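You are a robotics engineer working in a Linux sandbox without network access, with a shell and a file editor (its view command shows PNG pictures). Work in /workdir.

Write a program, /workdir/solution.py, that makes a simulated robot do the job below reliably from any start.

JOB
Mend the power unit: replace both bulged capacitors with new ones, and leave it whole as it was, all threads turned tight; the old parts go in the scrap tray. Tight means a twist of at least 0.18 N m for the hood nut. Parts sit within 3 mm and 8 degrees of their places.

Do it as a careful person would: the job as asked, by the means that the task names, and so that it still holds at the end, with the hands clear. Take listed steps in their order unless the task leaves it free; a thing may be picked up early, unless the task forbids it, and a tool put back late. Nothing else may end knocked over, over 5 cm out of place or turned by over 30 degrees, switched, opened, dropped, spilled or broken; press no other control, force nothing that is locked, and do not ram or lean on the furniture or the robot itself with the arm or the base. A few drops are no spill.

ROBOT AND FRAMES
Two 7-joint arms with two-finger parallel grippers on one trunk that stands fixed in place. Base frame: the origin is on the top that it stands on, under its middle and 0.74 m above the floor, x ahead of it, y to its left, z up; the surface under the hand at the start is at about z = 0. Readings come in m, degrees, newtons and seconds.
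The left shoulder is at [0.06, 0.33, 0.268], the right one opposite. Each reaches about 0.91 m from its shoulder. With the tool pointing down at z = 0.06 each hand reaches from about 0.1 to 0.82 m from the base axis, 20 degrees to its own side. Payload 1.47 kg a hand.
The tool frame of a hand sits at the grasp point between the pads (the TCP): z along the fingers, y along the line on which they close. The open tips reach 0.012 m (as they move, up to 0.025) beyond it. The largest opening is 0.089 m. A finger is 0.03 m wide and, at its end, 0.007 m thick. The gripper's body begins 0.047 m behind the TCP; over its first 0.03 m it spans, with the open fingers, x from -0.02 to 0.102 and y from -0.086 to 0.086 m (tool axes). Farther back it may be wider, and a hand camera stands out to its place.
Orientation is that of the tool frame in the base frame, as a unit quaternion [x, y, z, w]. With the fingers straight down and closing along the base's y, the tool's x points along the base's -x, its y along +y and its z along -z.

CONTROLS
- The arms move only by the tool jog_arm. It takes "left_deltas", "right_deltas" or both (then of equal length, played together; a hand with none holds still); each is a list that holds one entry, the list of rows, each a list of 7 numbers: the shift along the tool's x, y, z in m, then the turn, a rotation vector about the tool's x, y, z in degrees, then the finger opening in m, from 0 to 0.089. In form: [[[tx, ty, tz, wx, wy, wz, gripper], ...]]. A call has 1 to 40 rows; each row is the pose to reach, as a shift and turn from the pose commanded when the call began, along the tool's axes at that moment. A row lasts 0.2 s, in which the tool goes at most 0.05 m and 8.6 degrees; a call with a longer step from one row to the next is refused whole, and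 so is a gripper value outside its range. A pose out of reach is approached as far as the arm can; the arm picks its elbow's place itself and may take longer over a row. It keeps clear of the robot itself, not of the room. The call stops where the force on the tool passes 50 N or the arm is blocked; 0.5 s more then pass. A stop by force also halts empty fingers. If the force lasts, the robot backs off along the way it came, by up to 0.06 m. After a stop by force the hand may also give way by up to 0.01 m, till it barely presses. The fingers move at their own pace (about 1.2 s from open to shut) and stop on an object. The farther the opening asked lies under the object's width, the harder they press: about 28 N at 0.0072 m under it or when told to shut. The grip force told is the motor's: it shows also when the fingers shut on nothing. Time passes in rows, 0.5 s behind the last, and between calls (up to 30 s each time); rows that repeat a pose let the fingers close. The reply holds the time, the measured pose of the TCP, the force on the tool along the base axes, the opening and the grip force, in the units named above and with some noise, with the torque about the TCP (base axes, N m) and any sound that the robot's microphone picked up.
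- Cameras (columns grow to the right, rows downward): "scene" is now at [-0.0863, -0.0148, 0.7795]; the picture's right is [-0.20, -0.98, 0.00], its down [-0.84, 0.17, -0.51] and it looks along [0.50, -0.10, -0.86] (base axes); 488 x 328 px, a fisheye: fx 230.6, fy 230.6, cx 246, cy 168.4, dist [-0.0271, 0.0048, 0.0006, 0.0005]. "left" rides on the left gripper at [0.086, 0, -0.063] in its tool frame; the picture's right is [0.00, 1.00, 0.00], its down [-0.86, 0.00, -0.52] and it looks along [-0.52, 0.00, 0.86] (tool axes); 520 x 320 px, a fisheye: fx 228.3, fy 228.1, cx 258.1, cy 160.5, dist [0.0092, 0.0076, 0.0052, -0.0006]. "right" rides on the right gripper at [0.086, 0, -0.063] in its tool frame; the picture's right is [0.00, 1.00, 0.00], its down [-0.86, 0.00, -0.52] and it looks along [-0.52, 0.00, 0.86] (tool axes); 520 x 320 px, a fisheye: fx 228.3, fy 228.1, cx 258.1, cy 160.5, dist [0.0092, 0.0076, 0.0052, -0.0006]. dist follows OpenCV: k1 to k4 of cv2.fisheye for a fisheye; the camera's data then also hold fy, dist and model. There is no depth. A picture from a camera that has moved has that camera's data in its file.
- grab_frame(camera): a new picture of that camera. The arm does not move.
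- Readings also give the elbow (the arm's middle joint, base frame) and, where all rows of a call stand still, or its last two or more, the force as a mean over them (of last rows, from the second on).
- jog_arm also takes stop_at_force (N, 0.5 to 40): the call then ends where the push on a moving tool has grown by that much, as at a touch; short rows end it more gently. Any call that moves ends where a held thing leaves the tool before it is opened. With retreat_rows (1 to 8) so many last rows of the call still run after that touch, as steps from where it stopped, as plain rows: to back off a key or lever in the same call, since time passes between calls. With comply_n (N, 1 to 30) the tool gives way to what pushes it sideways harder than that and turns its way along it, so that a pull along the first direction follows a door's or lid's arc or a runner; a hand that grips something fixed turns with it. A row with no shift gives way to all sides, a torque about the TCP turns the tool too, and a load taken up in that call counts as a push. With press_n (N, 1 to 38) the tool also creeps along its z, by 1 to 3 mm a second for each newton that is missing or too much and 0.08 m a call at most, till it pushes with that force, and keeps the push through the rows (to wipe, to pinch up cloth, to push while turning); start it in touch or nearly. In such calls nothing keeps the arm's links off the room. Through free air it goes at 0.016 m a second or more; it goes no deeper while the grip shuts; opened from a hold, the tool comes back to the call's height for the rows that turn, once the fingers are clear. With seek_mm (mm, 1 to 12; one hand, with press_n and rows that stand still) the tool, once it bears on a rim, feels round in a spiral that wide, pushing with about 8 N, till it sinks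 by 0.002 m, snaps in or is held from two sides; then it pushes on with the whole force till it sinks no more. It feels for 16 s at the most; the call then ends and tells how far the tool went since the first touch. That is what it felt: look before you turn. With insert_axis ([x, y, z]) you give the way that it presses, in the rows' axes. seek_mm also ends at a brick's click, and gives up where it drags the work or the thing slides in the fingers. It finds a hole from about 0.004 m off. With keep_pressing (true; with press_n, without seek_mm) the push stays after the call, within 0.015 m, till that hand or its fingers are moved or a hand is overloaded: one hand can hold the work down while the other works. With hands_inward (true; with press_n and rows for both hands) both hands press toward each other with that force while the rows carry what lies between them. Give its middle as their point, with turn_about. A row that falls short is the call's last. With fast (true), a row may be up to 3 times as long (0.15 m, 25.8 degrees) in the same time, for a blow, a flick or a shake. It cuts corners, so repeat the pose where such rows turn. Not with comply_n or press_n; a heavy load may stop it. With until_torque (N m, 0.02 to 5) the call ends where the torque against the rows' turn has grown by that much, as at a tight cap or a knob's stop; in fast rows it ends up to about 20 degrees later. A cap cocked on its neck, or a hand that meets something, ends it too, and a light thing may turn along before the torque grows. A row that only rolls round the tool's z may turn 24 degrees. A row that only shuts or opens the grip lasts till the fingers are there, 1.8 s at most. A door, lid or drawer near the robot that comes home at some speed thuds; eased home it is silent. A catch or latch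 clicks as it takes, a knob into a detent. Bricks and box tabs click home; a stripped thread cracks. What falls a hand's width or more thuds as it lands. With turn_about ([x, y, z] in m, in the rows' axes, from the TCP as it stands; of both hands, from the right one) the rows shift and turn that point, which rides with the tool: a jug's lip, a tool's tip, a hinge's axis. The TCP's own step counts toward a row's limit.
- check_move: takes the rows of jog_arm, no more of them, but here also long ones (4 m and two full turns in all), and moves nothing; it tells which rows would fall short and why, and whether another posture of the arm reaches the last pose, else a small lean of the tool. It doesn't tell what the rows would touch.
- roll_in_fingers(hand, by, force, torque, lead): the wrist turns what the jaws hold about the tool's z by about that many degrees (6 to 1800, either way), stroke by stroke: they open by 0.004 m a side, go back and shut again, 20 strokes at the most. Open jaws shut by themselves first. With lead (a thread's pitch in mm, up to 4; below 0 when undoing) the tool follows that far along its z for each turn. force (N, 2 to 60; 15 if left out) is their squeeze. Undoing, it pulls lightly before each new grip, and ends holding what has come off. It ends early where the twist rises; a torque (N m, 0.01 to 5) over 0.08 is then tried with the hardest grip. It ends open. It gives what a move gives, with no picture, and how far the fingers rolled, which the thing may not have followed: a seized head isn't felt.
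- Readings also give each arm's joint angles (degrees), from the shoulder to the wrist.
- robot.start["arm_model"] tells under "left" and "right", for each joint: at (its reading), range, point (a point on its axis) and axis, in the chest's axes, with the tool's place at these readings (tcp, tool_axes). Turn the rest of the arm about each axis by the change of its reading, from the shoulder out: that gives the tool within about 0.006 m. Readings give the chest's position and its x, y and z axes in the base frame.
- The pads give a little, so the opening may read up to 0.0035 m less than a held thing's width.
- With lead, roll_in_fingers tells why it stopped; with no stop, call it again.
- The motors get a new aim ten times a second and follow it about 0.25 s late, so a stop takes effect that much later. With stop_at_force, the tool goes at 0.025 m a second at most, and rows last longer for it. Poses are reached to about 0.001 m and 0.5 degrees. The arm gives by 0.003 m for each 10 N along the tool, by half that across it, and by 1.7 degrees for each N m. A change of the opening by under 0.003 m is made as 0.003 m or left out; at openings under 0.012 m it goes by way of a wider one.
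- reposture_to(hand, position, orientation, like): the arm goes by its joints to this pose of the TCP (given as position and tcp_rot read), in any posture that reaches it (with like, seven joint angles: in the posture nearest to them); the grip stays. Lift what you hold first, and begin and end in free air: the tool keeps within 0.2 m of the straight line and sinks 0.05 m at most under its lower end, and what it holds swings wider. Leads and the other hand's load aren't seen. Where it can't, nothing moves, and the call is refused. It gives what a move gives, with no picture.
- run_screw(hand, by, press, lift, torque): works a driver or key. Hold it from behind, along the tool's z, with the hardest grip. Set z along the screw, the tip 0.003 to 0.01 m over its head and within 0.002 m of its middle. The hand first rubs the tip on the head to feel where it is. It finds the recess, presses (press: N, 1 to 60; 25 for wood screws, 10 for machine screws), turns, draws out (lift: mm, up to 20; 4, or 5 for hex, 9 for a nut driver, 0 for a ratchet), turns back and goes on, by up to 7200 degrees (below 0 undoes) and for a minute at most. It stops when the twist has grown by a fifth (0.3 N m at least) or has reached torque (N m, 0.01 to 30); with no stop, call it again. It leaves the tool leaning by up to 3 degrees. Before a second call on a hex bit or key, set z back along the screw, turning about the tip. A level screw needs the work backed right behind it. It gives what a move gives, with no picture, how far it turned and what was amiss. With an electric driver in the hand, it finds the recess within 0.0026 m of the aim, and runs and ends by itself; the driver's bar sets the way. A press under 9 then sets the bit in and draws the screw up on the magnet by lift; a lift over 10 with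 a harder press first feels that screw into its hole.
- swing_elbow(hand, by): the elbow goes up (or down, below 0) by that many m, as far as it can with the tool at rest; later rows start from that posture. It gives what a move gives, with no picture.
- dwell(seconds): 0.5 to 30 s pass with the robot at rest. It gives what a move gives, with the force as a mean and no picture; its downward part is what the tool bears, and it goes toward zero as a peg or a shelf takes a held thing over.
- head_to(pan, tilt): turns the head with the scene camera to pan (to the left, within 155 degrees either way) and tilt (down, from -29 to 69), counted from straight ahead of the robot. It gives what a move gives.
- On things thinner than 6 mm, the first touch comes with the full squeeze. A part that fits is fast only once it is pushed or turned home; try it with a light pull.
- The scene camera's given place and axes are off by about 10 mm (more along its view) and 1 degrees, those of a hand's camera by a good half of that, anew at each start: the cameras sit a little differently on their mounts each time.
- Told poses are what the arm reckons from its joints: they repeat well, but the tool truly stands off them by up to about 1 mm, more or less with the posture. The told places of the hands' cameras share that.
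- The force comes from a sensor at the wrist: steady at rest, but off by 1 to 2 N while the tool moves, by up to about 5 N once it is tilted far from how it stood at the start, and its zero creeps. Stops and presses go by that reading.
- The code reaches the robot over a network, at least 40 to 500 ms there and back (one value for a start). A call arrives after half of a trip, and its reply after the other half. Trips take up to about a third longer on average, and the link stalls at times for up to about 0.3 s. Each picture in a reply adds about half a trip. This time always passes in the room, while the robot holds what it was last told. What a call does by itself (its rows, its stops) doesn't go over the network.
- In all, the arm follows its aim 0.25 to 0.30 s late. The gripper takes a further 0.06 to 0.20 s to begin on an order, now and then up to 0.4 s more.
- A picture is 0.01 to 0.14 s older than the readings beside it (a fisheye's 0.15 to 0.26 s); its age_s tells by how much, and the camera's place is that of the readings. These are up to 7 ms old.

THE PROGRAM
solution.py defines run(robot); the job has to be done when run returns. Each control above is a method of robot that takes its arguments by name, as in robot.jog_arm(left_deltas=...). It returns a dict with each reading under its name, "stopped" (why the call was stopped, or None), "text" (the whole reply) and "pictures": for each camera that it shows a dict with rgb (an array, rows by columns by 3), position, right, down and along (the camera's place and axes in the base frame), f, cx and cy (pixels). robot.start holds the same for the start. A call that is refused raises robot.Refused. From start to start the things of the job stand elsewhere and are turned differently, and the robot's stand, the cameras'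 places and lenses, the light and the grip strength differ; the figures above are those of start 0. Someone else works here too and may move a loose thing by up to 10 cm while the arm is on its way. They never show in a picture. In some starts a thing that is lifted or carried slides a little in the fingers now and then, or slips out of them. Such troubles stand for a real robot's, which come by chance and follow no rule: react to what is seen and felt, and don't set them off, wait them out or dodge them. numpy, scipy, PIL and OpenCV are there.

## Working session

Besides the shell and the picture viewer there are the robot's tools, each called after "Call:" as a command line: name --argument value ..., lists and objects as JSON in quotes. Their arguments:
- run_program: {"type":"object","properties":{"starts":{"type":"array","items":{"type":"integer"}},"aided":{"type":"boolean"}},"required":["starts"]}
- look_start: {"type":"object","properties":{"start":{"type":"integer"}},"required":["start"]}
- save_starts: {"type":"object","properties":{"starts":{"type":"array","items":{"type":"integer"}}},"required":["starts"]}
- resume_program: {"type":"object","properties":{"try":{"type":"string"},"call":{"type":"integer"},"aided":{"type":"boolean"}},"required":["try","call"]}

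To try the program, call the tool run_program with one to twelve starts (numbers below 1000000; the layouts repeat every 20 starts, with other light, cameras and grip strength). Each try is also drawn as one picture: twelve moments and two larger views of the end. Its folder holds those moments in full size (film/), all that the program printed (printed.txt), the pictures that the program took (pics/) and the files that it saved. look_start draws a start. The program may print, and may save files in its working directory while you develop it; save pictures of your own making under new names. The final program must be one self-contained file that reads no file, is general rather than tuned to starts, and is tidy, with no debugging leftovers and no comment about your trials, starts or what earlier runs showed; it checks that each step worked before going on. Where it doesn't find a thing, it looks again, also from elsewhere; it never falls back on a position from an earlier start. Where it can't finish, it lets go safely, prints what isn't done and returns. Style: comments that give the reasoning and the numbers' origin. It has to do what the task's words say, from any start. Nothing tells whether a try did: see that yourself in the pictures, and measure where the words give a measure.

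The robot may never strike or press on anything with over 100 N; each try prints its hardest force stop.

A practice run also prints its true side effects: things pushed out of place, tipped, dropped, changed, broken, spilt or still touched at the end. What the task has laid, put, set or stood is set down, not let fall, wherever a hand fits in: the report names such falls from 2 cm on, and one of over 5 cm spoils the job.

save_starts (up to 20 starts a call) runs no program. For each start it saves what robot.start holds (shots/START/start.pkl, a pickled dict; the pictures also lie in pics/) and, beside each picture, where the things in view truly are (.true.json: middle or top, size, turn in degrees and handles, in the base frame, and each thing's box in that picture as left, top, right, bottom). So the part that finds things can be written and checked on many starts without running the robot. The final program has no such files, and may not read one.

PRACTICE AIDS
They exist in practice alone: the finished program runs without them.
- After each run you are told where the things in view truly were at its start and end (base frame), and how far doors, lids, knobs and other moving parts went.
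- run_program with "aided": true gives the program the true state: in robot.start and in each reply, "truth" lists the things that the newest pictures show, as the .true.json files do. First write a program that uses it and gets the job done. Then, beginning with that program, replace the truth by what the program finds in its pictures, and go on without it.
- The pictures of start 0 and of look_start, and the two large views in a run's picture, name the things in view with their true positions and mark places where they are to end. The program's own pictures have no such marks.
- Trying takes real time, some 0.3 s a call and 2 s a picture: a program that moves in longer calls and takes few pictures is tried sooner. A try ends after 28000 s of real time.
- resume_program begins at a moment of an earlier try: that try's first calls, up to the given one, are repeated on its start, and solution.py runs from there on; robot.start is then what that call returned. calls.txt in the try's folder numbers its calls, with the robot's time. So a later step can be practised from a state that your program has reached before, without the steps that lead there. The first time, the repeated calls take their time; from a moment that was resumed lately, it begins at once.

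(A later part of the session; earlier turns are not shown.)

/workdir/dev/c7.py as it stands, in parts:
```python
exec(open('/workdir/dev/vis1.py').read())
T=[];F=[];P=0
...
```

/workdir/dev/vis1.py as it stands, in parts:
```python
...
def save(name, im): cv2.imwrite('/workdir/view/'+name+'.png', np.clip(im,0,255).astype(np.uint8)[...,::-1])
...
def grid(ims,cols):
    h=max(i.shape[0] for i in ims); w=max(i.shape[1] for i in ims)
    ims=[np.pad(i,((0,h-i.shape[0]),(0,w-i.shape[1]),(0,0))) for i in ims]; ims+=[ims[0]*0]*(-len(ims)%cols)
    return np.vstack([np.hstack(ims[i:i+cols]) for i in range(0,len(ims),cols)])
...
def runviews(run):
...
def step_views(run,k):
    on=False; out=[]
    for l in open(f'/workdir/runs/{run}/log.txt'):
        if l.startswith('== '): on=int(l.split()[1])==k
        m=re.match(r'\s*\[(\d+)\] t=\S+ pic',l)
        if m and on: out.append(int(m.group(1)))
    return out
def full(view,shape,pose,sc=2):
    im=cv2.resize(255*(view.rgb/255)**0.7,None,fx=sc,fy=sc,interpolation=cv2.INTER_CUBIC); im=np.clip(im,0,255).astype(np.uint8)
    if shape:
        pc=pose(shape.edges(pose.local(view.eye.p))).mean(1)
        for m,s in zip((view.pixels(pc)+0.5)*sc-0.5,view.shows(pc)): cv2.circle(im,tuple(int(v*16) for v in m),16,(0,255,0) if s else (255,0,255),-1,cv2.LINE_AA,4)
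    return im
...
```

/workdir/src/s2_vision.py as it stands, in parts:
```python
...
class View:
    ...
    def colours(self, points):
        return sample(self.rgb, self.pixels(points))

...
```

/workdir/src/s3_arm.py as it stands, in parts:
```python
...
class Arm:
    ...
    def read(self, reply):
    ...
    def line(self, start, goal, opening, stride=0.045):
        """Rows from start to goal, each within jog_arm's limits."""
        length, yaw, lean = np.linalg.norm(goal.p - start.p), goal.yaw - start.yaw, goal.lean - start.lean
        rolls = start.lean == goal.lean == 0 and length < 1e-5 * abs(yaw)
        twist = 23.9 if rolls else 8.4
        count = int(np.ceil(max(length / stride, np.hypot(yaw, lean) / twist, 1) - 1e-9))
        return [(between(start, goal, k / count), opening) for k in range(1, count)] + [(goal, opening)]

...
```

```bash
cd /workdir && grep -n "==" runs/022_start100/log.txt; awk '/== 7/{f=1} f' runs/022_start100/log.txt | grep -v "^ *\[" | cut -c1-230 | head -150
```

```text
2:== 0 clear the right arm away 0
4:== 1 find the unit 4.4
20:== 2 take the left nut off 24.9
44:== 3 take the right nut off 107.2
70:== 4 take the hood off 191.1
92:== 5 take the clamp bar off 221.6
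112:== 6 tell the bulged capacitors 247.8
125:== 7 scrap bulged capacitor 1 259.5
== 7 scrap bulged capacitor 1 259.5
* unit 0.72 [-0.32 -0.05  0.  ] -0.005133
* old 0.45 0.60
remove cap: the part slipped out of the fingers
* locate tray 0.94 [ 405.83 -168.36   32.  ] 5.64
* tray share 0
* locate tray 0.94 [ 405.33 -168.31   32.  ] 5.69
* locate holder 0.79 [ 319.3  -125.48   24.  ] -0.09968
* guesses ((0.51, 29, [369. -17.  41.]), (0.51, 28, [404. -17.  42.]), (0.63, 24, [445.  80.  22.]), (0.54, 16, [445.  51.  21.]), (0.45, 15, [430. -17.  43.]))
* free 0.45 [398.62 -13.69  24.54] [ 0.99 -0.   -0.13]
* pins (0.09441, 0.05122)
* cap 0.45 [397.64 -13.53  20.5 ] [ 1. -0. -0.] -90.15
* free 0.44 [436.53 -14.94  26.04] [ 1.   -0.01  0.09]
* pins (0.05386, 0.03037)
* cap 0.44 [437.01 -14.7   20.5 ] [ 1.   -0.01  0.  ] -90.71
* free 0.43 [384.89 -14.52  27.16] [ 1.   -0.01  0.02]
* pins (0.03202, 0.0266)
* cap 0.43 [384.05 -13.94  20.5 ] [ 1.   -0.01  0.  ] -90.45
* guesses ((0.80, 79, [ 277. -146.   19.]), (0.73, 64, [ 322. -160.   50.]), (0.51, 25, [ 351. -130.   21.]))
* free 0.54 [ 350.42 -154.03   24.2 ] [-0.07  0.96 -0.28]
* pins (0.21, 0.84)
* cap 0.54 [ 350.45 -154.24   24.2 ] [ 0.07 -0.96  0.28] 54.54
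* room False -0.008823 0 0.034
* drag [ 54.14 -25.86   0.  ]
* locate tray 0.31 [ 419.66 -181.01   32.  ] 5.09
* locate tray 0.95 [ 448.72 -178.46   32.  ] 5.15
* locate holder 0.81 [ 319.97 -125.38   24.  ] -0.11
* guesses ((0.68, 54, [ 279. -147.   20.]), (0.68, 46, [ 320. -162.   48.]))
* cap 0.73 [ 317.83 -160.94   46.62] [ 0.04 -0.02  1.  ] 142.02
* free 0.73 [ 279.37 -147.86   20.89] [-0.08  0.99 -0.12]
* pins (0.03599, 0.82)
* cap 0.73 [ 279.26 -146.52   20.5 ] [ 0.08 -1.   -0.  ] 4.82
* guesses ((0.58, 25, [ 433. -254.   21.]), (0.54, 17, [ 476. -257.   21.]))
* free 0.41 [ 464.43 -253.33   16.62] [ 0.95 -0.   -0.32]
* pins (0.19, 0)
* cap 0.41 [ 464.43 -253.33   16.62] [ 0.95 -0.   -0.32] -15.25
* free 0.37 [ 477.37 -252.32   22.29] [ 1.    0.   -0.02]
* pins (0.31, 0.01976)
* cap 0.37 [ 477.6  -252.03   20.5 ] [1. 0. 0.] -89.91
* guesses ((0.69, 64, [ 278. -146.   20.]), (0.46, 11, [ 307. -146.   20.]))
* cap 0.82 [ 318.99 -161.99   45.43] [-0.04  0.05  1.  ] 157.99
* guesses ((0.75, 69, [ 284. -153.   31.]), (0.65, 54, [ 332. -161.   23.]), (0.55, 17, [ 305. -167.   20.]), (0.45, 11, [ 487. -252.   14.]))
* cap 0.75 [ 318.28 -160.72   44.63] [ 0.01 -0.04  1.  ] 166.20
* cap 0.73 [ 318.34 -160.13   43.58] [-0.03 -0.06  1.  ] 173.87
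* free 0.36 [ 470.82 -254.73   18.25] [ 0.94  0.07 -0.33]
* pins (0.07312, 0.0172)
* cap 0.36 [ 470.82 -254.73   18.25] [ 0.94  0.07 -0.33] -30.30
* guesses ((0.49, 19, [320. -79.  11.]), (0.50, 12, [444. -33.  20.]))
* free 0.45 [329.08 -90.5   18.27] [-0.01  0.98  0.2 ]
* pins (0.04215, 0.02083)
* cap 0.45 [329.08 -90.5   18.27] [-0.01  0.98  0.2 ] -36.49
* room False -0.007607 -1.421e-14 0.034
* drag [-60.    -0.42   0.  ]
* locate tray 0.95 [ 448.79 -178.13   32.  ] 5.14
* locate holder 0.82 [ 319.57 -125.43   24.  ] -0.04266
* guesses ((0.75, 85, [ 280. -147.   30.]), (0.52, 37, [ 319. -161.   44.]), (0.51, 11, [352. -34.  21.]))
* free 0.77 [ 278.81 -146.07   18.4 ] [-0.07  1.    0.06]
* pins (0.03997, 0.81)
* cap 0.77 [ 279.12 -146.62   20.5 ] [ 0.07 -1.    0.  ] 4.26
* cap 0.80 [ 317.04 -161.06   45.98] [ 0.07 -0.02  1.  ] 155.13
* free 0.37 [352.74 -16.29  25.84] [ 0.97 -0.05  0.25]
* pins (0.05881, 0.06294)
* cap 0.37 [352.3  -16.05  25.84] [-0.97  0.05 -0.25] -137.92
* guesses ((0.67, 59, [ 280. -150.   26.]), (0.49, 20, [ 302. -160.   21.]))
* cap 0.79 [ 317.77 -160.61   46.04] [ 0.02 -0.02  1.  ] 143.18
* guesses ((0.51, 12, [200.  70.  20.]))
* free 0.45 [196.61  86.3    8.04] [0.   0.99 0.1 ]
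* pins (0.02564, 0.01698)
* cap 0.45 [197.26  84.57  12.5 ] [0. 1. 0.] -0.17
* guesses ()
* guesses ((0.62, 50, [ 285. -156.   33.]), (0.49, 9, [ 285. -115.   21.]))
* free 0.48 [ 290.01 -136.73   20.19] [ 0.    1.   -0.02]
* pins (0.09207, 0.01183)
* cap 0.48 [ 290.16 -136.89   20.5 ] [0. 1. 0.] -0.22
* free 0.77 [ 278.64 -145.27   18.03] [-0.08  0.99  0.1 ]
* pins (0.0724, 0.47)
* cap 0.77 [ 279.05 -146.52   20.5 ] [ 0.08 -1.    0.  ] 4.72
* guesses ((0.49, 20, [320. -78.  12.]), (0.50, 12, [446. -34.  21.]), (0.46, 6, [483.  23.  21.]))
* free 0.43 [329.25 -87.59  16.59] [0.01 0.97 0.25]
* pins (0.04497, 0.01119)
* cap 0.43 [329.25 -87.59  16.59] [0.01 0.97 0.25] -40.95
* free 0.43 [435.25 -16.46  26.87] [ 1.    0.   -0.05]
* pins (0.05564, 0.0648)
* cap 0.43 [436.03 -15.88  20.5 ] [-1. -0. -0.] -89.72
* free 0.69 [461.71  45.02  13.83] [-0.01  1.   -0.05]
* pins (0.07117, 0.14)
* cap 0.69 [461.45  44.92  20.5 ] [ 0.01 -1.   -0.  ] 0.50
* guesses ((0.77, 72, [ 279. -146.   20.]), (0.64, 53, [ 332. -160.   22.]), (0.48, 17, [ 484. -253.   21.]), (0.53, 15, [ 308. -168.   21.]))
* cap 0.73 [ 318.45 -160.6    44.65] [ 0.01 -0.02  1.  ] 165.99
* guesses ((0.49, 12, [199.  84.  21.]))
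* free 0.35 [187.34  93.76  17.45] [ 0.99 -0.03  0.16]
* pins (0.09355, 0.01975)
* cap 0.35 [189.21  92.68  20.5 ] [ 1.   -0.04  0.  ] 87.98
* guesses ((0.49, 9, [484. 206.  20.]))
* free 0.58 [461.54 187.82  15.74] [-0.01  1.   -0.02]
* pins (0.08288, 0.03055)
* cap 0.58 [461.79 187.28  20.5 ] [-0.01  1.    0.  ] 0.45
* guesses ((0.49, 11, [ 144. -343.   20.]))
remove cap: the hand fell short of its goal
* locate tray 0.95 [ 448.91 -178.25   32.  ] 5.15
* tray share 0
* locate tray 0.95 [ 448.57 -178.56   32.  ] 5.17
* locate holder 0.82 [ 319.6  -125.46   24.  ] -0.18
* guesses ((0.80, 93, [ 279. -147.   24.]), (0.50, 34, [ 318. -160.   44.]), (0.53, 15, [353. -29.  21.]))
* free 0.77 [ 278.93 -145.76   17.97] [-0.07  1.    0.05]
* pins (0.0545, 0.70)
* cap 0.77 [ 279.21 -146.34   20.5 ] [ 0.07 -1.   -0.  ] 4.24
* cap 0.77 [ 317.09 -160.9    45.64] [ 0.06 -0.01  1.  ] 152.36
* free 0.38 [362.19 -15.92  23.78] [ 0.98  0.01 -0.18]
* pins (0.03695, 0.02774)
* cap 0.38 [362.19 -15.92  23.78] [ 0.98  0.01 -0.18] -43.84
* guesses ((0.62, 47, [ 280. -149.   24.]), (0.48, 15, [ 319. -161.   45.]))
* guesses ((0.50, 11, [200.  70.  21.]))
* free 0.43 [196.79  84.79  12.92] [0.01 1.   0.07]
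* pins (0.02105, 0.007291)
* cap 0.43 [196.71  84.46  12.5 ] [0.01 1.   0.  ] -0.32
* guesses ()
* guesses ((0.65, 32, [ 270. -143.   19.]), (0.47, 14, [ 305. -146.   20.]))
* cap 0.81 [ 319.22 -162.22   46.03] [-0.05  0.06  1.  ] 125.41
* guesses ((0.48, 18, [320. -78.  12.]), (0.50, 12, [444. -33.  21.]))
* free 0.48 [329.27 -89.05  16.61] [-0.    0.99  0.15]
* pins (0.05866, 0.0184)
* cap 0.48 [328.26 -88.77  20.5 ] [-0.  1.  0.] 0.21
* room False -0.007101 2.842e-14 0.034
* drag [-60.    -0.22   0.  ]
* locate tray 0.95 [ 448.87 -178.48   32.  ] 5.16
* locate holder 0.81 [ 319.85 -125.28   24.  ] -0.04336
* guesses ((0.67, 73, [ 280. -146.   31.]), (0.52, 37, [ 319. -161.   44.]), (0.52, 13, [352. -34.  21.]))
* free 0.77 [ 279.1  -146.21   18.38] [-0.08  1.    0.05]
* pins (0.04298, 0.90)
* cap 0.77 [ 279.39 -146.64   20.5 ] [ 0.08 -1.    0.  ] 4.42
* cap 0.80 [ 316.64 -160.79   45.76] [ 0.08 -0.03  1.  ] 145.79
* free 0.39 [352.84 -16.51  29.23] [ 0.99  0.03 -0.14]
* pins (0.04041, 0.12)
* cap 0.39 [354.3  -17.64  36.5 ] [-1.   -0.03 -0.  ] -88.54
* guesses ((0.64, 52, [ 280. -149.   25.]), (0.51, 24, [ 304. -160.   21.]), (0.51, 13, [ 292. -129.   20.]))
* free 0.75 [ 278.73 -146.76   18.58] [-0.09  0.99 -0.05]
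* pins (0.06128, 0.56)
* cap 0.75 [ 279.12 -146.28   20.5 ] [ 0.09 -1.   -0.  ] 5.14
* cap 0.77 [ 317.64 -161.23   46.98] [ 0.02 -0.01  1.  ] 158.52
* guesses ((0.50, 11, [200.  69.  21.]))
* free 0.44 [196.49  85.29   9.31] [-0.    1.    0.06]
* pins (0.01473, 0.02174)
* cap 0.44 [197.07  84.21  12.5 ] [ 0. -1. -0.] 0.18
* guesses ()
* guesses ((0.57, 22, [ 270. -142.   21.]), (0.46, 13, [ 304. -162.   19.]))
* free 0.74 [ 279.35 -146.82   20.08] [-0.08  1.   -0.03]
* pins (0.02815, 0.61)
* cap 0.74 [ 279.35 -146.65   20.5 ] [ 0.08 -1.   -0.  ] 4.57
* guesses ((0.49, 19, [320. -78.  11.]), (0.50, 11, [445. -34.  21.]))
```

```bash
cd /workdir && cat > dev/f1.py <<'EOF'
exec(open('/workdir/dev/vis1.py').read())
ims=[]
for run,ns in (('022_start118',None),('022_start100',None)):
    V=runviews(run); s6=step_views(run,6); s7=step_views(run,7)
    print(run,s6,s7[:12])
    pick=[s6[0],s6[1],s7[4],s7[5]] if run.endswith('118') else [s6[0],s6[1],s7[4],s7[5]]
    for n in pick:
        im=full(V[n],None,None,sc=1.5); cv2.putText(im,f'{run[-3:]} {n}',(5,20),0,0.6,(255,255,0),2); ims.append(im)
save('a',grid(ims,2))
EOF
python3 dev/f1.py
```

```text
022_start118 [93, 95, 97, 99, 101, 103] [106, 116, 118, 120, 122, 124, 126, 128, 130, 132, 137, 139]
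022_start100 [91, 93, 95, 97] [100, 110, 112, 114, 116, 118, 120, 122, 124, 126, 128, 130]
```

View /workdir/view/a.png

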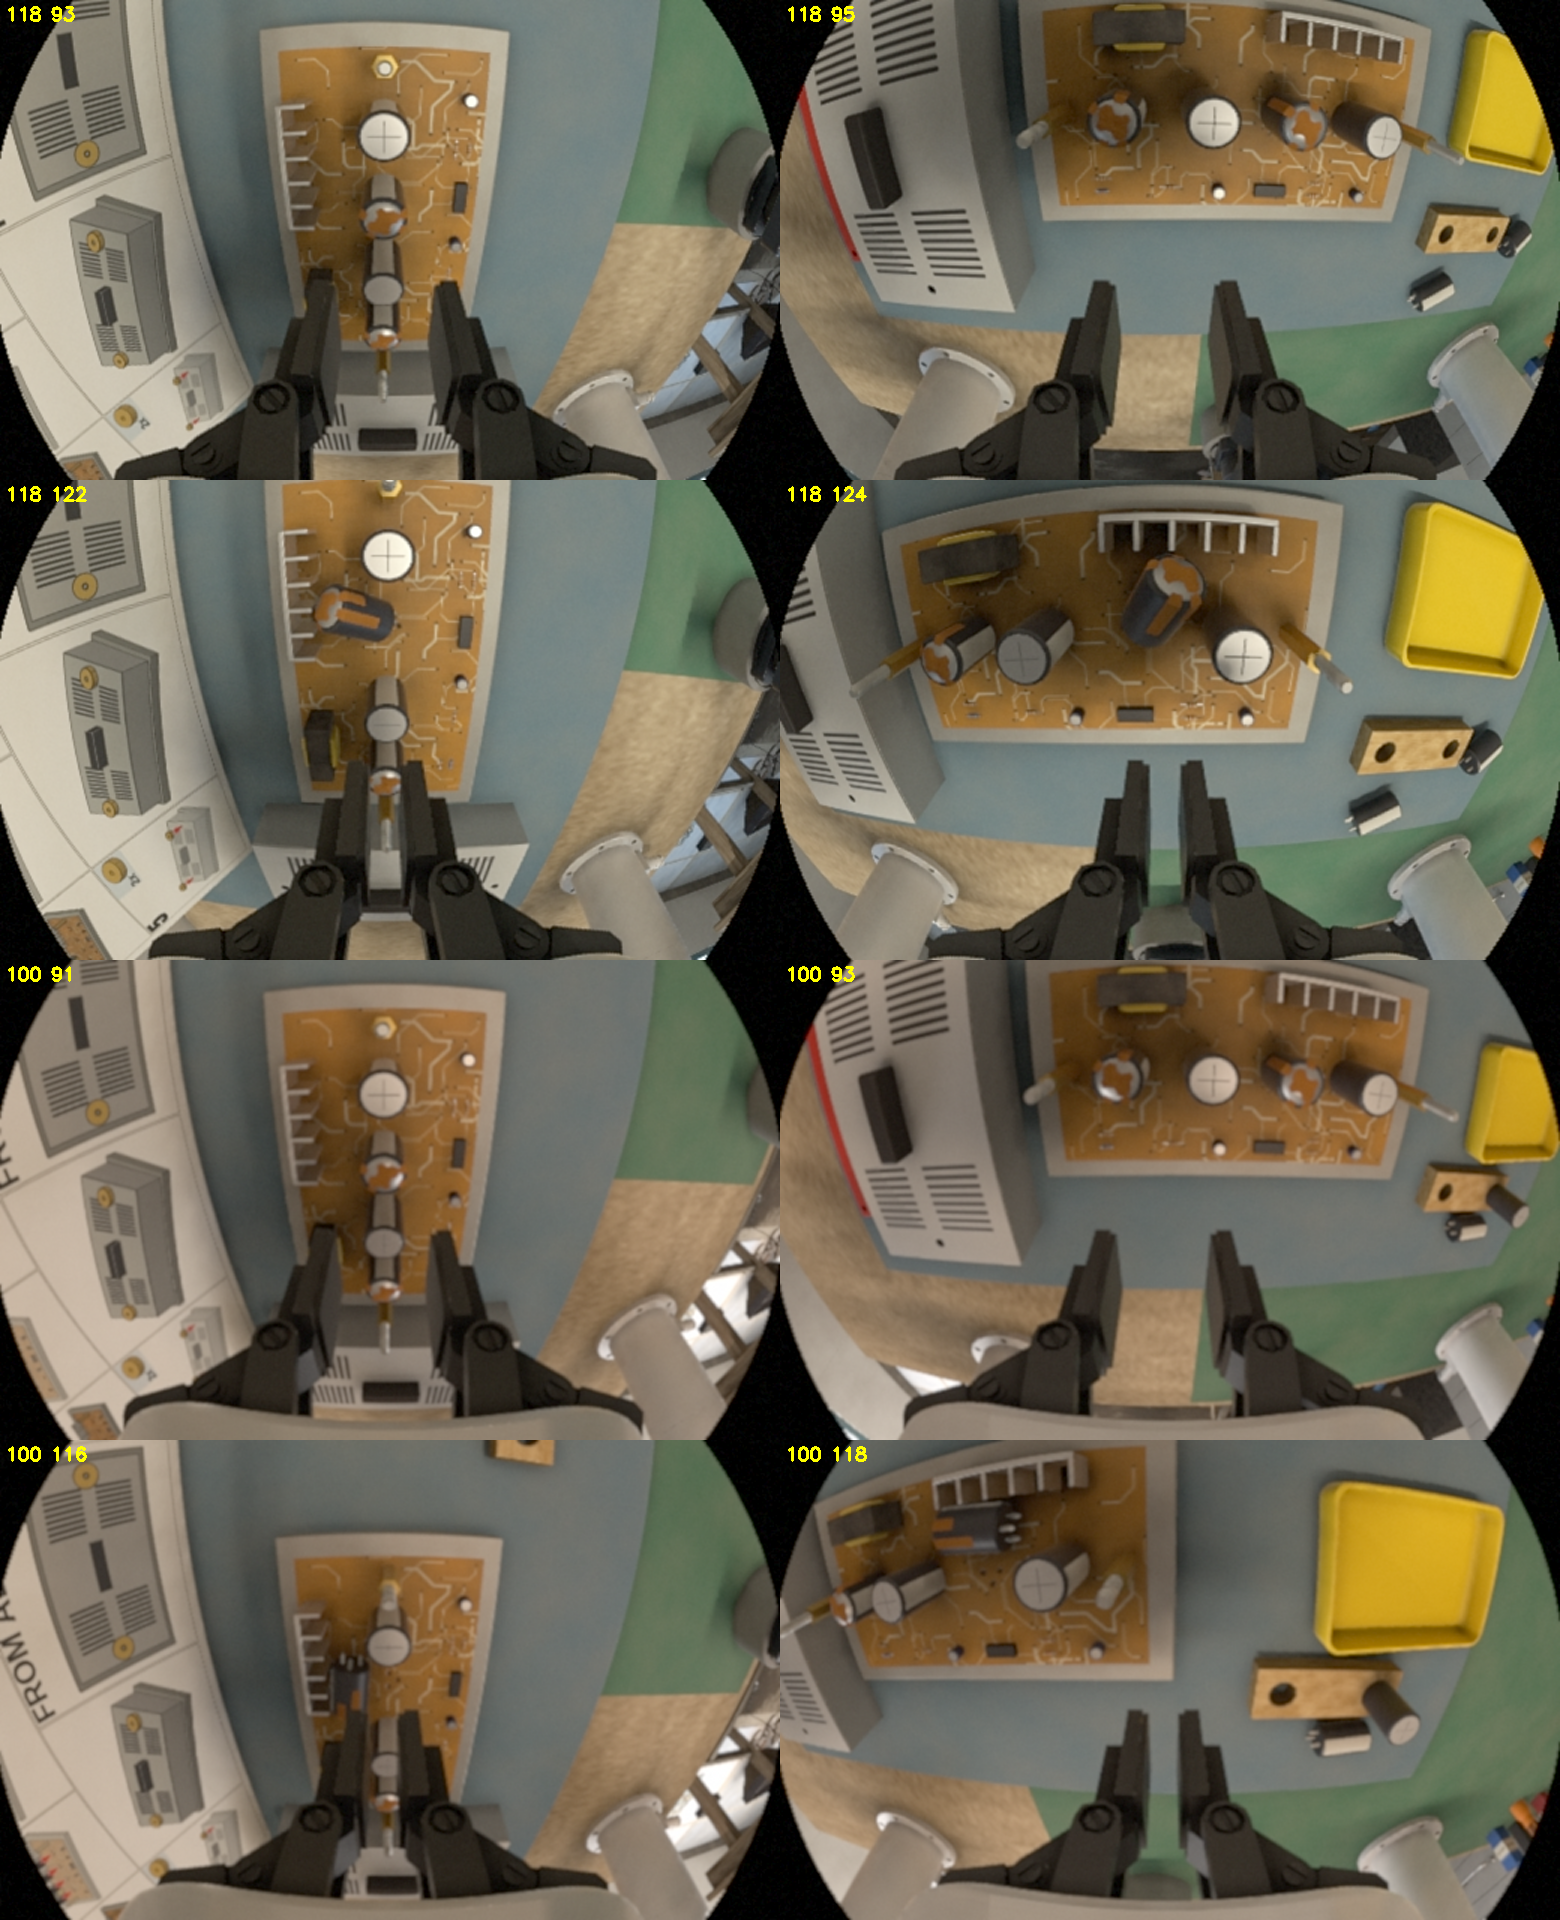

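```bash
cd /workdir && cat > dev/f2.py <<'EOF'
exec(open('/workdir/dev/vis1.py').read())
def planu(v,z,step=0.0004,ha=0.08,hb=0.13):
    a,b=np.meshgrid(np.arange(ha,-ha,-step),np.arange(hb,-hb,-step),indexing='ij')
    im=v.colours(v.unit(np.dstack([a,b,0*a+z]))); im=np.clip(255*(np.clip(im,0,255)/255)**0.7,0,255).astype(np.uint8).copy()
    for k in range(-12,13,2):
        x=int((hb-k/100)/step); cv2.line(im,(x,0),(x,8),(0,255,0),1); cv2.putText(im,str(k*10),(x-10,20),0,0.35,(0,0,255),1)
    for k in range(-6,7,2):
        y=int((ha-k/100)/step); cv2.line(im,(0,y),(8,y),(0,255,0),1); cv2.putText(im,str(k*10),(10,y+4),0,0.35,(0,0,255),1)
    return im
V=runviews('022_start118')
ims=[]
for z in (0.026,0.040,0.051):
    a,b=planu(V[122],z),planu(V[124],z)
    ims+=[a,b]
save('a',grid(ims,2))
EOF
python3 dev/f2.py
```

```text
(no output)
```

View /workdir/view/a.png

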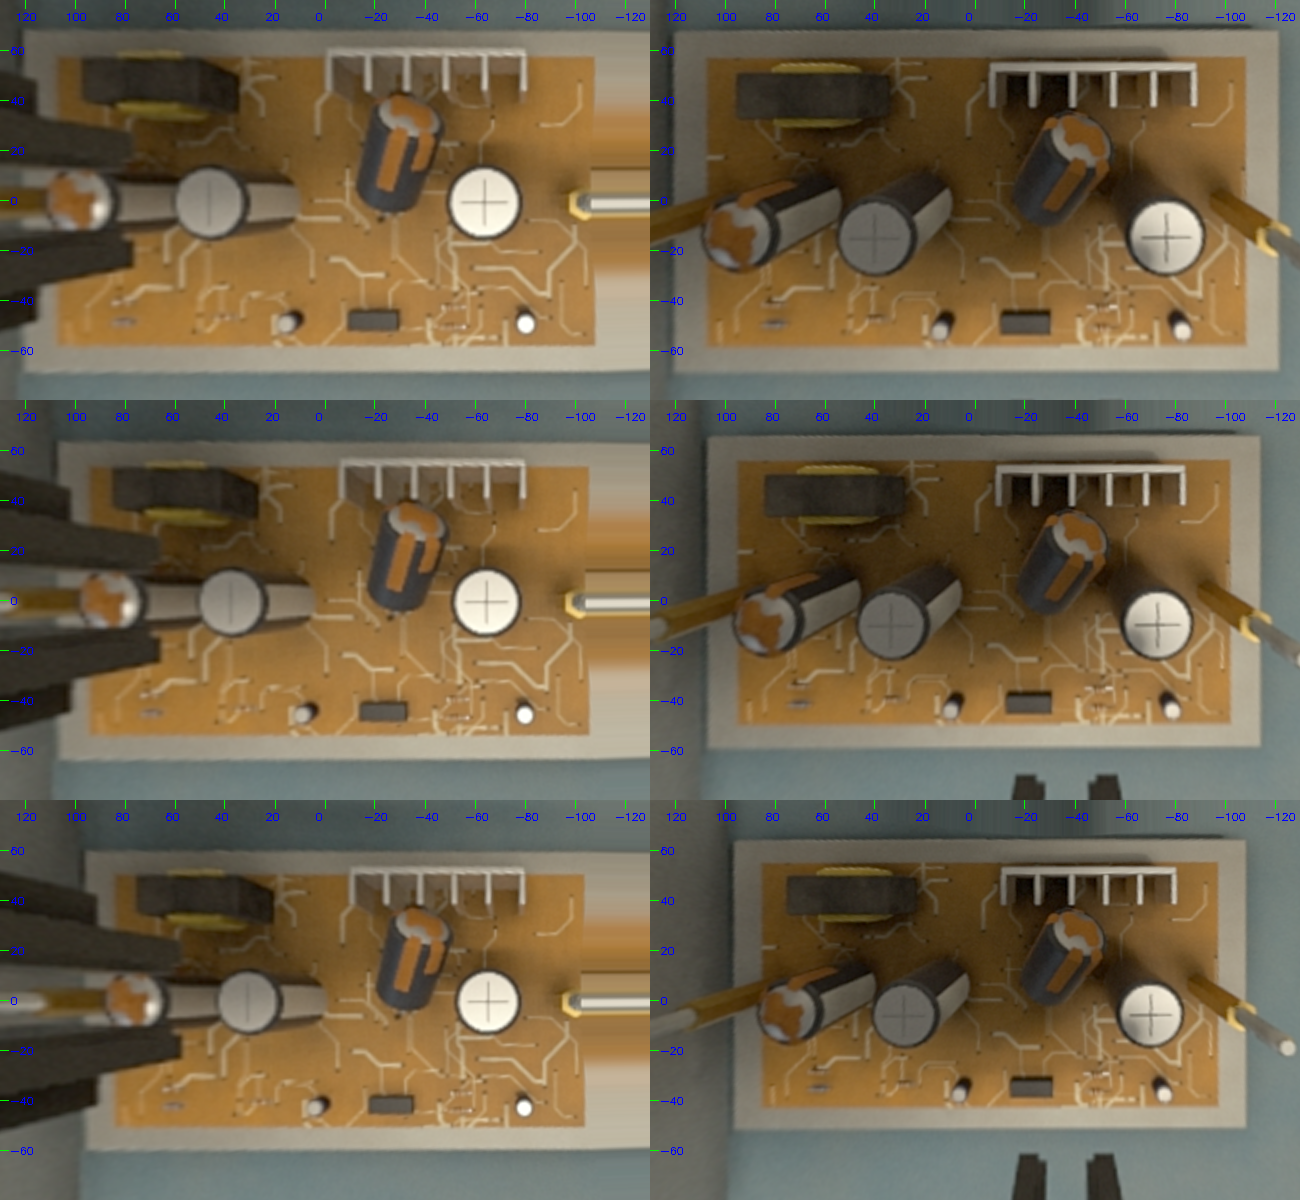

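```bash
cd /workdir && cat > dev/f3.py <<'EOF'
exec(open('/workdir/dev/f2.py').read().split("V=runviews")[0])
ims=[]
for s in (112,113,114,115,116,117,119,109,106):
    run=f'022_start{s}'; V=runviews(run); n=step_views(run,6)[2]
    im=planu(V[n],0.038,0.0005); cv2.putText(im,str(s),(40,310),0,0.6,(255,255,0),2); ims.append(im)
save('a',grid(ims,3))
EOF
python3 dev/f3.py; grep -n -B3 -A12 "do not agree" runs/022_start119/log.txt | grep -v "^[0-9]*-  \[" | cut -c1-200; echo; grep -n "slipped\|does not\|no longer" runs/022_start11[23]/log.txt runs/022_start106/log.txt | cut -c1-150
```

```text
24-* told [ 86.24   0.08 -63.76] [ 0.43 -1.02  0.  ]
25-* calibrated 1.70 [399.52  99.79  77.  ] 0.51 [-13.73  -2.83  17.09]
26:find unit: the views of the hood do not agree
29-* hood 0.64 [410.18  97.68  81.99] -0.60
32-* hood 0.44 [412.16 224.83  93.64] -0.27
35-* hood 0.76 [413.68 100.31  90.29] -0.45

runs/022_start112/log.txt:315:install cap: the capacitor is no longer where it was seen
runs/022_start113/log.txt:387:put back: the part slipped out of the fingers
runs/022_start113/log.txt:525:put back: the right nut does not go in
runs/022_start106/log.txt:477:install cap: the new capacitor does not sit right
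```

View /workdir/view/a.png

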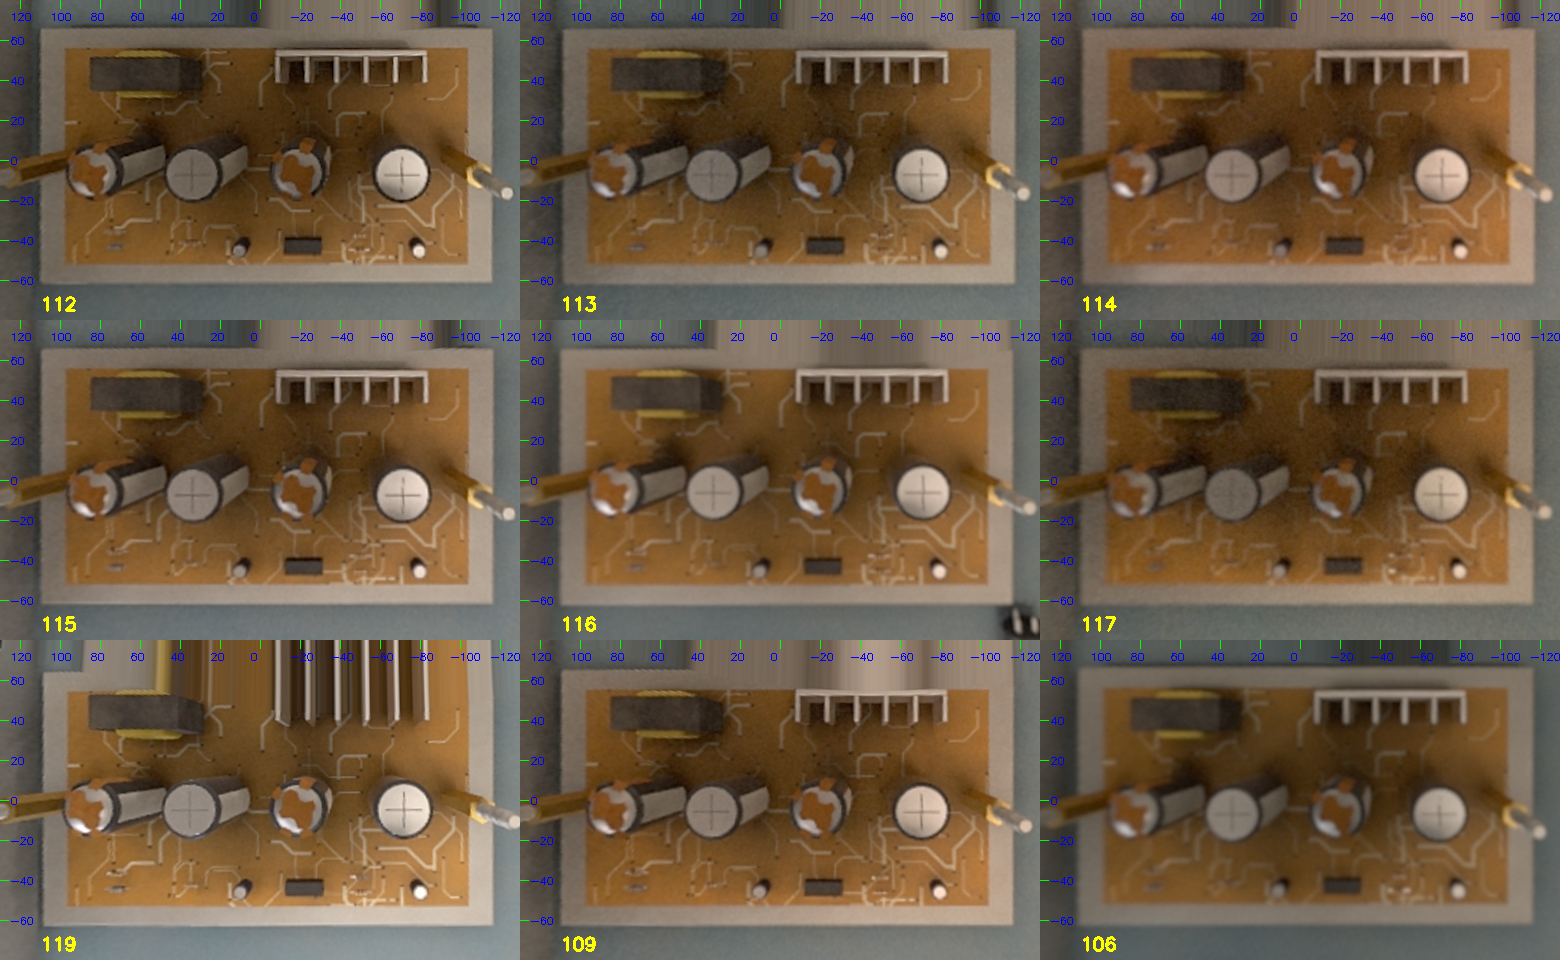

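```bash
cd /workdir && sed -n 1,60p runs/022_start119/log.txt | grep -v "^  \[" | cut -c1-200; grep -h "calibrated" runs/02[02]*/log.txt; echo; sed -n 296,325p runs/022_start112/log.txt | grep -v "^  \[" | cut -c1-200; echo; sed -n 440,480p runs/022_start106/log.txt | cut -c1-210 | sed 's/ q=.*//'
```

```text
* /workdir/runs/022_start119
== 0 clear the right arm away 0
== 1 find the unit 4.2
* hood 0.65 [410.97  95.37  82.51] -0.10
* hood 0.44 [412.99 222.28  93.76] -0.37
* hood 0.65 [413.62 110.6   89.25] 0.32
* told [ 86.24   0.08 -63.76] [ 0.43 -1.02  0.  ]
* calibrated 1.70 [399.52  99.79  77.  ] 0.51 [-13.73  -2.83  17.09]
find unit: the views of the hood do not agree
* hood 0.64 [410.18  97.68  81.99] -0.60
* hood 0.44 [412.16 224.83  93.64] -0.27
* hood 0.76 [413.68 100.31  90.29] -0.45
* told [ 86.08  -0.03 -63.73] [ 0.41 -1.15  0.  ]
* calibrated 0.19 [399.4  99.6  77. ] -0.06986 [-13.12   1.22  17.09]
== 2 take the left nut off 70.3
* unit 0.61 [-0.26  0.43 -0.  ] 0.11
* calibrated 0.13 [399.54  99.66  77.  ] 0.11 [-4.68  1.37 -7.65]
* calibrated 0.16 [399.61  50.15  77.  ] 0.04635 [ 5.81 -5.74 -0.49]
* calibrated 1.33 [398.6   98.32  77.  ] -0.15 [-2.57  4.16  5.29]
* calibrated 0.23 [398.71  98.53  77.  ] -0.20 [-2.08  3.54  5.96]
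* calibrated 0.23 [399.35  99.61  77.  ] -0.05539 [-3.55  2.27  6.12]
* calibrated 0.17 [398.56  99.18  77.  ] -0.32 [ 1.54  2.47 -6.57]
* calibrated 0.16 [349.15 150.    77.  ] 0.13 [-0.89  2.12  4.68]
* calibrated 0.13 [348.39 200.38  77.  ] -0.17 [ 4.93  1.83 -9.55]
* calibrated 0.19 [399.15  99.35  77.  ] -0.01427 [1.94 3.57 6.73]
* calibrated 0.20 [349.46 149.57  77.  ] -0.05438 [ 7.66 -2.42 -2.88]
* calibrated 0.24 [349.06  99.52  77.  ] -0.03633 [-5.85 -1.15  2.3 ]
* calibrated 0.15 [399.1  100.15  77.  ] -0.0008422 [-1.34  1.95 -7.82]
* calibrated 0.15 [398.71 100.01  77.  ] 0.01701 [-8.68 -4.81 -4.96]
* calibrated 0.14 [399.41  99.72  77.  ] 0.04999 [-4.94  1.49 -7.69]
* calibrated 0.19 [348.39 200.28  77.  ] -0.06212 [ 4.75  1.82 -9.71]
* calibrated 0.18 [349.1   99.57  77.  ] -0.05054 [-5.8  -0.94  2.48]
* calibrated 0.16 [398.64  99.98  77.  ] -0.13 [-8.75 -4.61 -5.12]
* calibrated 0.18 [349.17 149.95  77.  ] -0.05364 [ 4.16 -0.94  2.51]
* calibrated 0.25 [398.95  99.75  77.  ] -0.07883 [2.28 5.08 1.82]
* calibrated 0.22 [399.22 149.25  77.  ] -0.34 [3.45 3.47 4.92]
* calibrated 0.16 [399.39  99.57  77.  ] -0.10 [ 3.52 -1.42  4.24]
* calibrated 0.17 [398.91 200.    77.  ] -0.04988 [-3.21 -4.28  2.95]
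* calibrated 0.21 [399.24  49.67  77.  ] -0.26 [2.03 2.63 3.11]
* calibrated 0.18 [349.06  50.11  77.  ] 0.005085 [-3.52  0.22  0.2 ]
* calibrated 1.70 [399.52  99.79  77.  ] 0.51 [-13.73  -2.83  17.09]
* calibrated 0.19 [399.4  99.6  77. ] -0.06986 [-13.12   1.22  17.09]

* locate holder 0.98 [269.27 -74.75  24.  ] -0.06223
* guesses ((0.97, 134, [215.  73.  14.]), (0.48, 13, [268. 154.  22.]))
* free 0.82 [214.56  71.74  20.09] [0.02 0.99 0.13]
* pins (0.03, 0.71)
* cap 0.82 [214.92  70.65  20.5 ] [-0.02 -1.   -0.  ] -1.03
* room True 0.003 0 0.037
* pregrasp 0.02749 [-0.94  0.04 -0.  ]
install cap: the capacitor is no longer where it was seen
* sight 0.81 [0.02 0.01 0.  ] -0.01575

  [317] t=694.2 l2  p=[254.  -51.   68.4] yaw=-209.6 lean=69.9 F=[0.6, -0.1, 0.0] Tz=-0.03 w=0.0244
  [318] t=695.3 l2  p=[253.6 -50.   68.3] yaw=-209.6 lean=69.9 F=[0.4, -0.1, -0.1] Tz=-0.02 w=0.0244
  [319] t=697.8 l8 {'stop_at_force': 3.5} p=[254.  -49.9  55.4] yaw=-209.6 lean=69.9 F=[0.7, -0.1, 0.8] Tz=-0.07 w=0.0244
* stood 150.00 -0.0004835 [ 0.7 -0.1  0.8]
  [320] t=699.0 l1  p=[254.  -49.9  55.3] yaw=-209.5 lean=69.9 F=[0.7, 0.0, 0.0] Tz=-0.06 w=0.0355
  [321] t=700.4 l3  p=[253.5 -49.9 126. ] yaw=-209.8 lean=70.2 F=[0.5, 0.0, 0.2] Tz=-0.04 w=0.0355
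  [322] t=703.1 l10  p=[253.3 -49.7 135.3] yaw=-210.0 lean=0.0 F=[-0.4, 0.6, 0.0] Tz=0.01 w=0.0355
  [323] t=708.5 l23  p=[268.8 -58.2 134.5] yaw=-30.7 lean=-0.1 F=[-0.4, 0.4, 0.0] Tz=0.0 w=0.0355
  [324] t=710.4 l6 {'stop_at_force': 8} p=[269.2 -57.7 105.9] yaw=-30.6 lean=-0.1 F=[-0.4, 0.4, 0.2] Tz=0.0 w=0.0355
  [325] t=710.4 pic
* standing 0.64 [268.77 -58.85  44.  ] 140.15 138.00
  [326] t=712.0 l2  p=[268.7 -58.8  96.5] yaw=-36.8 lean=-0.3 F=[-0.4, 0.6, 0.3] Tz=0.01 w=0.0355
  [327] t=713.1 l2  p=[269.  -58.4  95.3] yaw=-36.8 lean=-0.3 F=[-0.4, 0.5, 0.2] Tz=0.0 w=0.0355
  [328] t=715.1 l6 {'stop_at_force': 7} p=[269.4 -58.3  65.6] yaw=-36.8 lean=-0.3 F=[-0.3, 0.3, 0.3] Tz=0.0 w=0.0355
  [329] t=716.6 l1  p=[269.3 -58.3  65.7] yaw=-36.8 lean=-0.3 F=[-0.4, 0.1, 0.2] Tz=0.0 w=0.0248
  [330] t=716.6 pic
* held 0.96 [ 0.11  0.17 21.7 ] 178.12 was [ 0.2  0.  21.7] 176.99 free 0.97 [ 0.2   0.03 21.71] [-0.5  0.1] 
  [331] t=721.9 l20  p=[347.3 267.8 154.4] yaw=-267.7 lean=-0.1 F=[-0.3, 0.3, -0.2] Tz=0.0 w=0.0248
  [332] t=723.8 l6 {'stop_at_force': 8} p=[346.8 267.8 127.1] yaw=-267.7 lean=-0.1 F=[-0.4, 0.6, -0.1] Tz=0.0 w=0.0248
  [333] t=726.6 l10 {'stop_at_force': 8} p=[347.  267.6  80. ] yaw=-267.7 lean=-0.1 F=[-0.6, 0.5, -0.1] Tz=0.0 w=0.0248
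  [334] t=727.7 l2  p=[347.1 267.6  80.3] yaw=-267.7 lean=-0.1 F=[-0.5, 0.4, -0.2] Tz=0.01 w=0.0248
  [335] t=727.7 pic
* held 0.95 [ 0.21  0.16 21.7 ] 177.38 was [ 0.11  0.17 21.7 ] 178.12 free 0.96 [ 0.1   0.17 22.05] [-1.   -0.12] 
* unit 0.53 [-0.59  0.32 -0.  ] -0.02272
  [336] t=729.4 l2  p=[346.9 267.8  77. ] yaw=-267.2 lean=-0.1 F=[-0.5, 0.7, -0.1] Tz=0.0 w=0.0248
  [337] t=730.5 l2  p=[347.  267.8  77.1] yaw=-267.2 lean=-0.1 F=[-0.5, 0.4, -0.1] Tz=0.0 w=0.0248
  [338] t=731.9 l7 {'stop_at_force': 3.5} p=[347.1 266.4  75.9] yaw=-267.4 lean=0.0 F=[-2.6, -1.6, 1.8] Tz=0.02 w=0.0248
* touch [-0.79 -0.59  8.2 ] [-2.6 -1.6  1.8]
  [339] t=734.7 l10 {'press_n': 18, 'comply_n': 1} p=[347.1 265.8  73.5] yaw=-266.4 lean=-0.8 F=[-1.6, 1.2, 17.1] Tz=0.08 w=0.0248
* pushed [-0.79 -1.19  5.8 ] [-1.6  1.2 17.1]
  [340] t=746.3 l2 {'press_n': 18, 'seek_mm': 3} p=[346.6 270.1  68.5] yaw=-266.0 lean=1.0 F=[-0.2, 0.3, 0.1] Tz=-0.01 w=0.0248
* sought [-1.29  3.11  0.8 ] [-0.2  0.3  0.1]
  [341] t=747.7 l1  p=[346.6 270.1  68.4] yaw=-266.0 lean=1.0 F=[-0.3, 0.5, 0.0] Tz=0.01 w=0.0343
  [342] t=748.9 l2  p=[346.4 270.9 108.1] yaw=-266.0 lean=1.0 F=[-0.3, 0.5, 0.0] Tz=0.0 w=0.0343
  [343] t=750.0 l2  p=[346.8 270.1 109.1] yaw=-266.0 lean=0.1 F=[-0.5, 0.6, 0.0] Tz=0.0 w=0.0343
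  [344] t=750.0 pic
* new 0.33 [ 0.94 -2.08  5.82] -96.65 [-0.26 -1.15]
install cap: the new capacitor does not sit right
  [345] t=751.5 l2  p=[347.  270.3 135.8] yaw=-266.0 lean=0.1 F=[-0.3, 0.5, 0.0] Tz=0.0 w=0.0343
  [346] t=753.2 l5  p=[347.6 180.1 155.3] yaw=90.0 lean=-0.2 F=[-0.4, 0.8, 0.1] Tz=0.0 w=0.0343
  [347] t=753.2 pic
```

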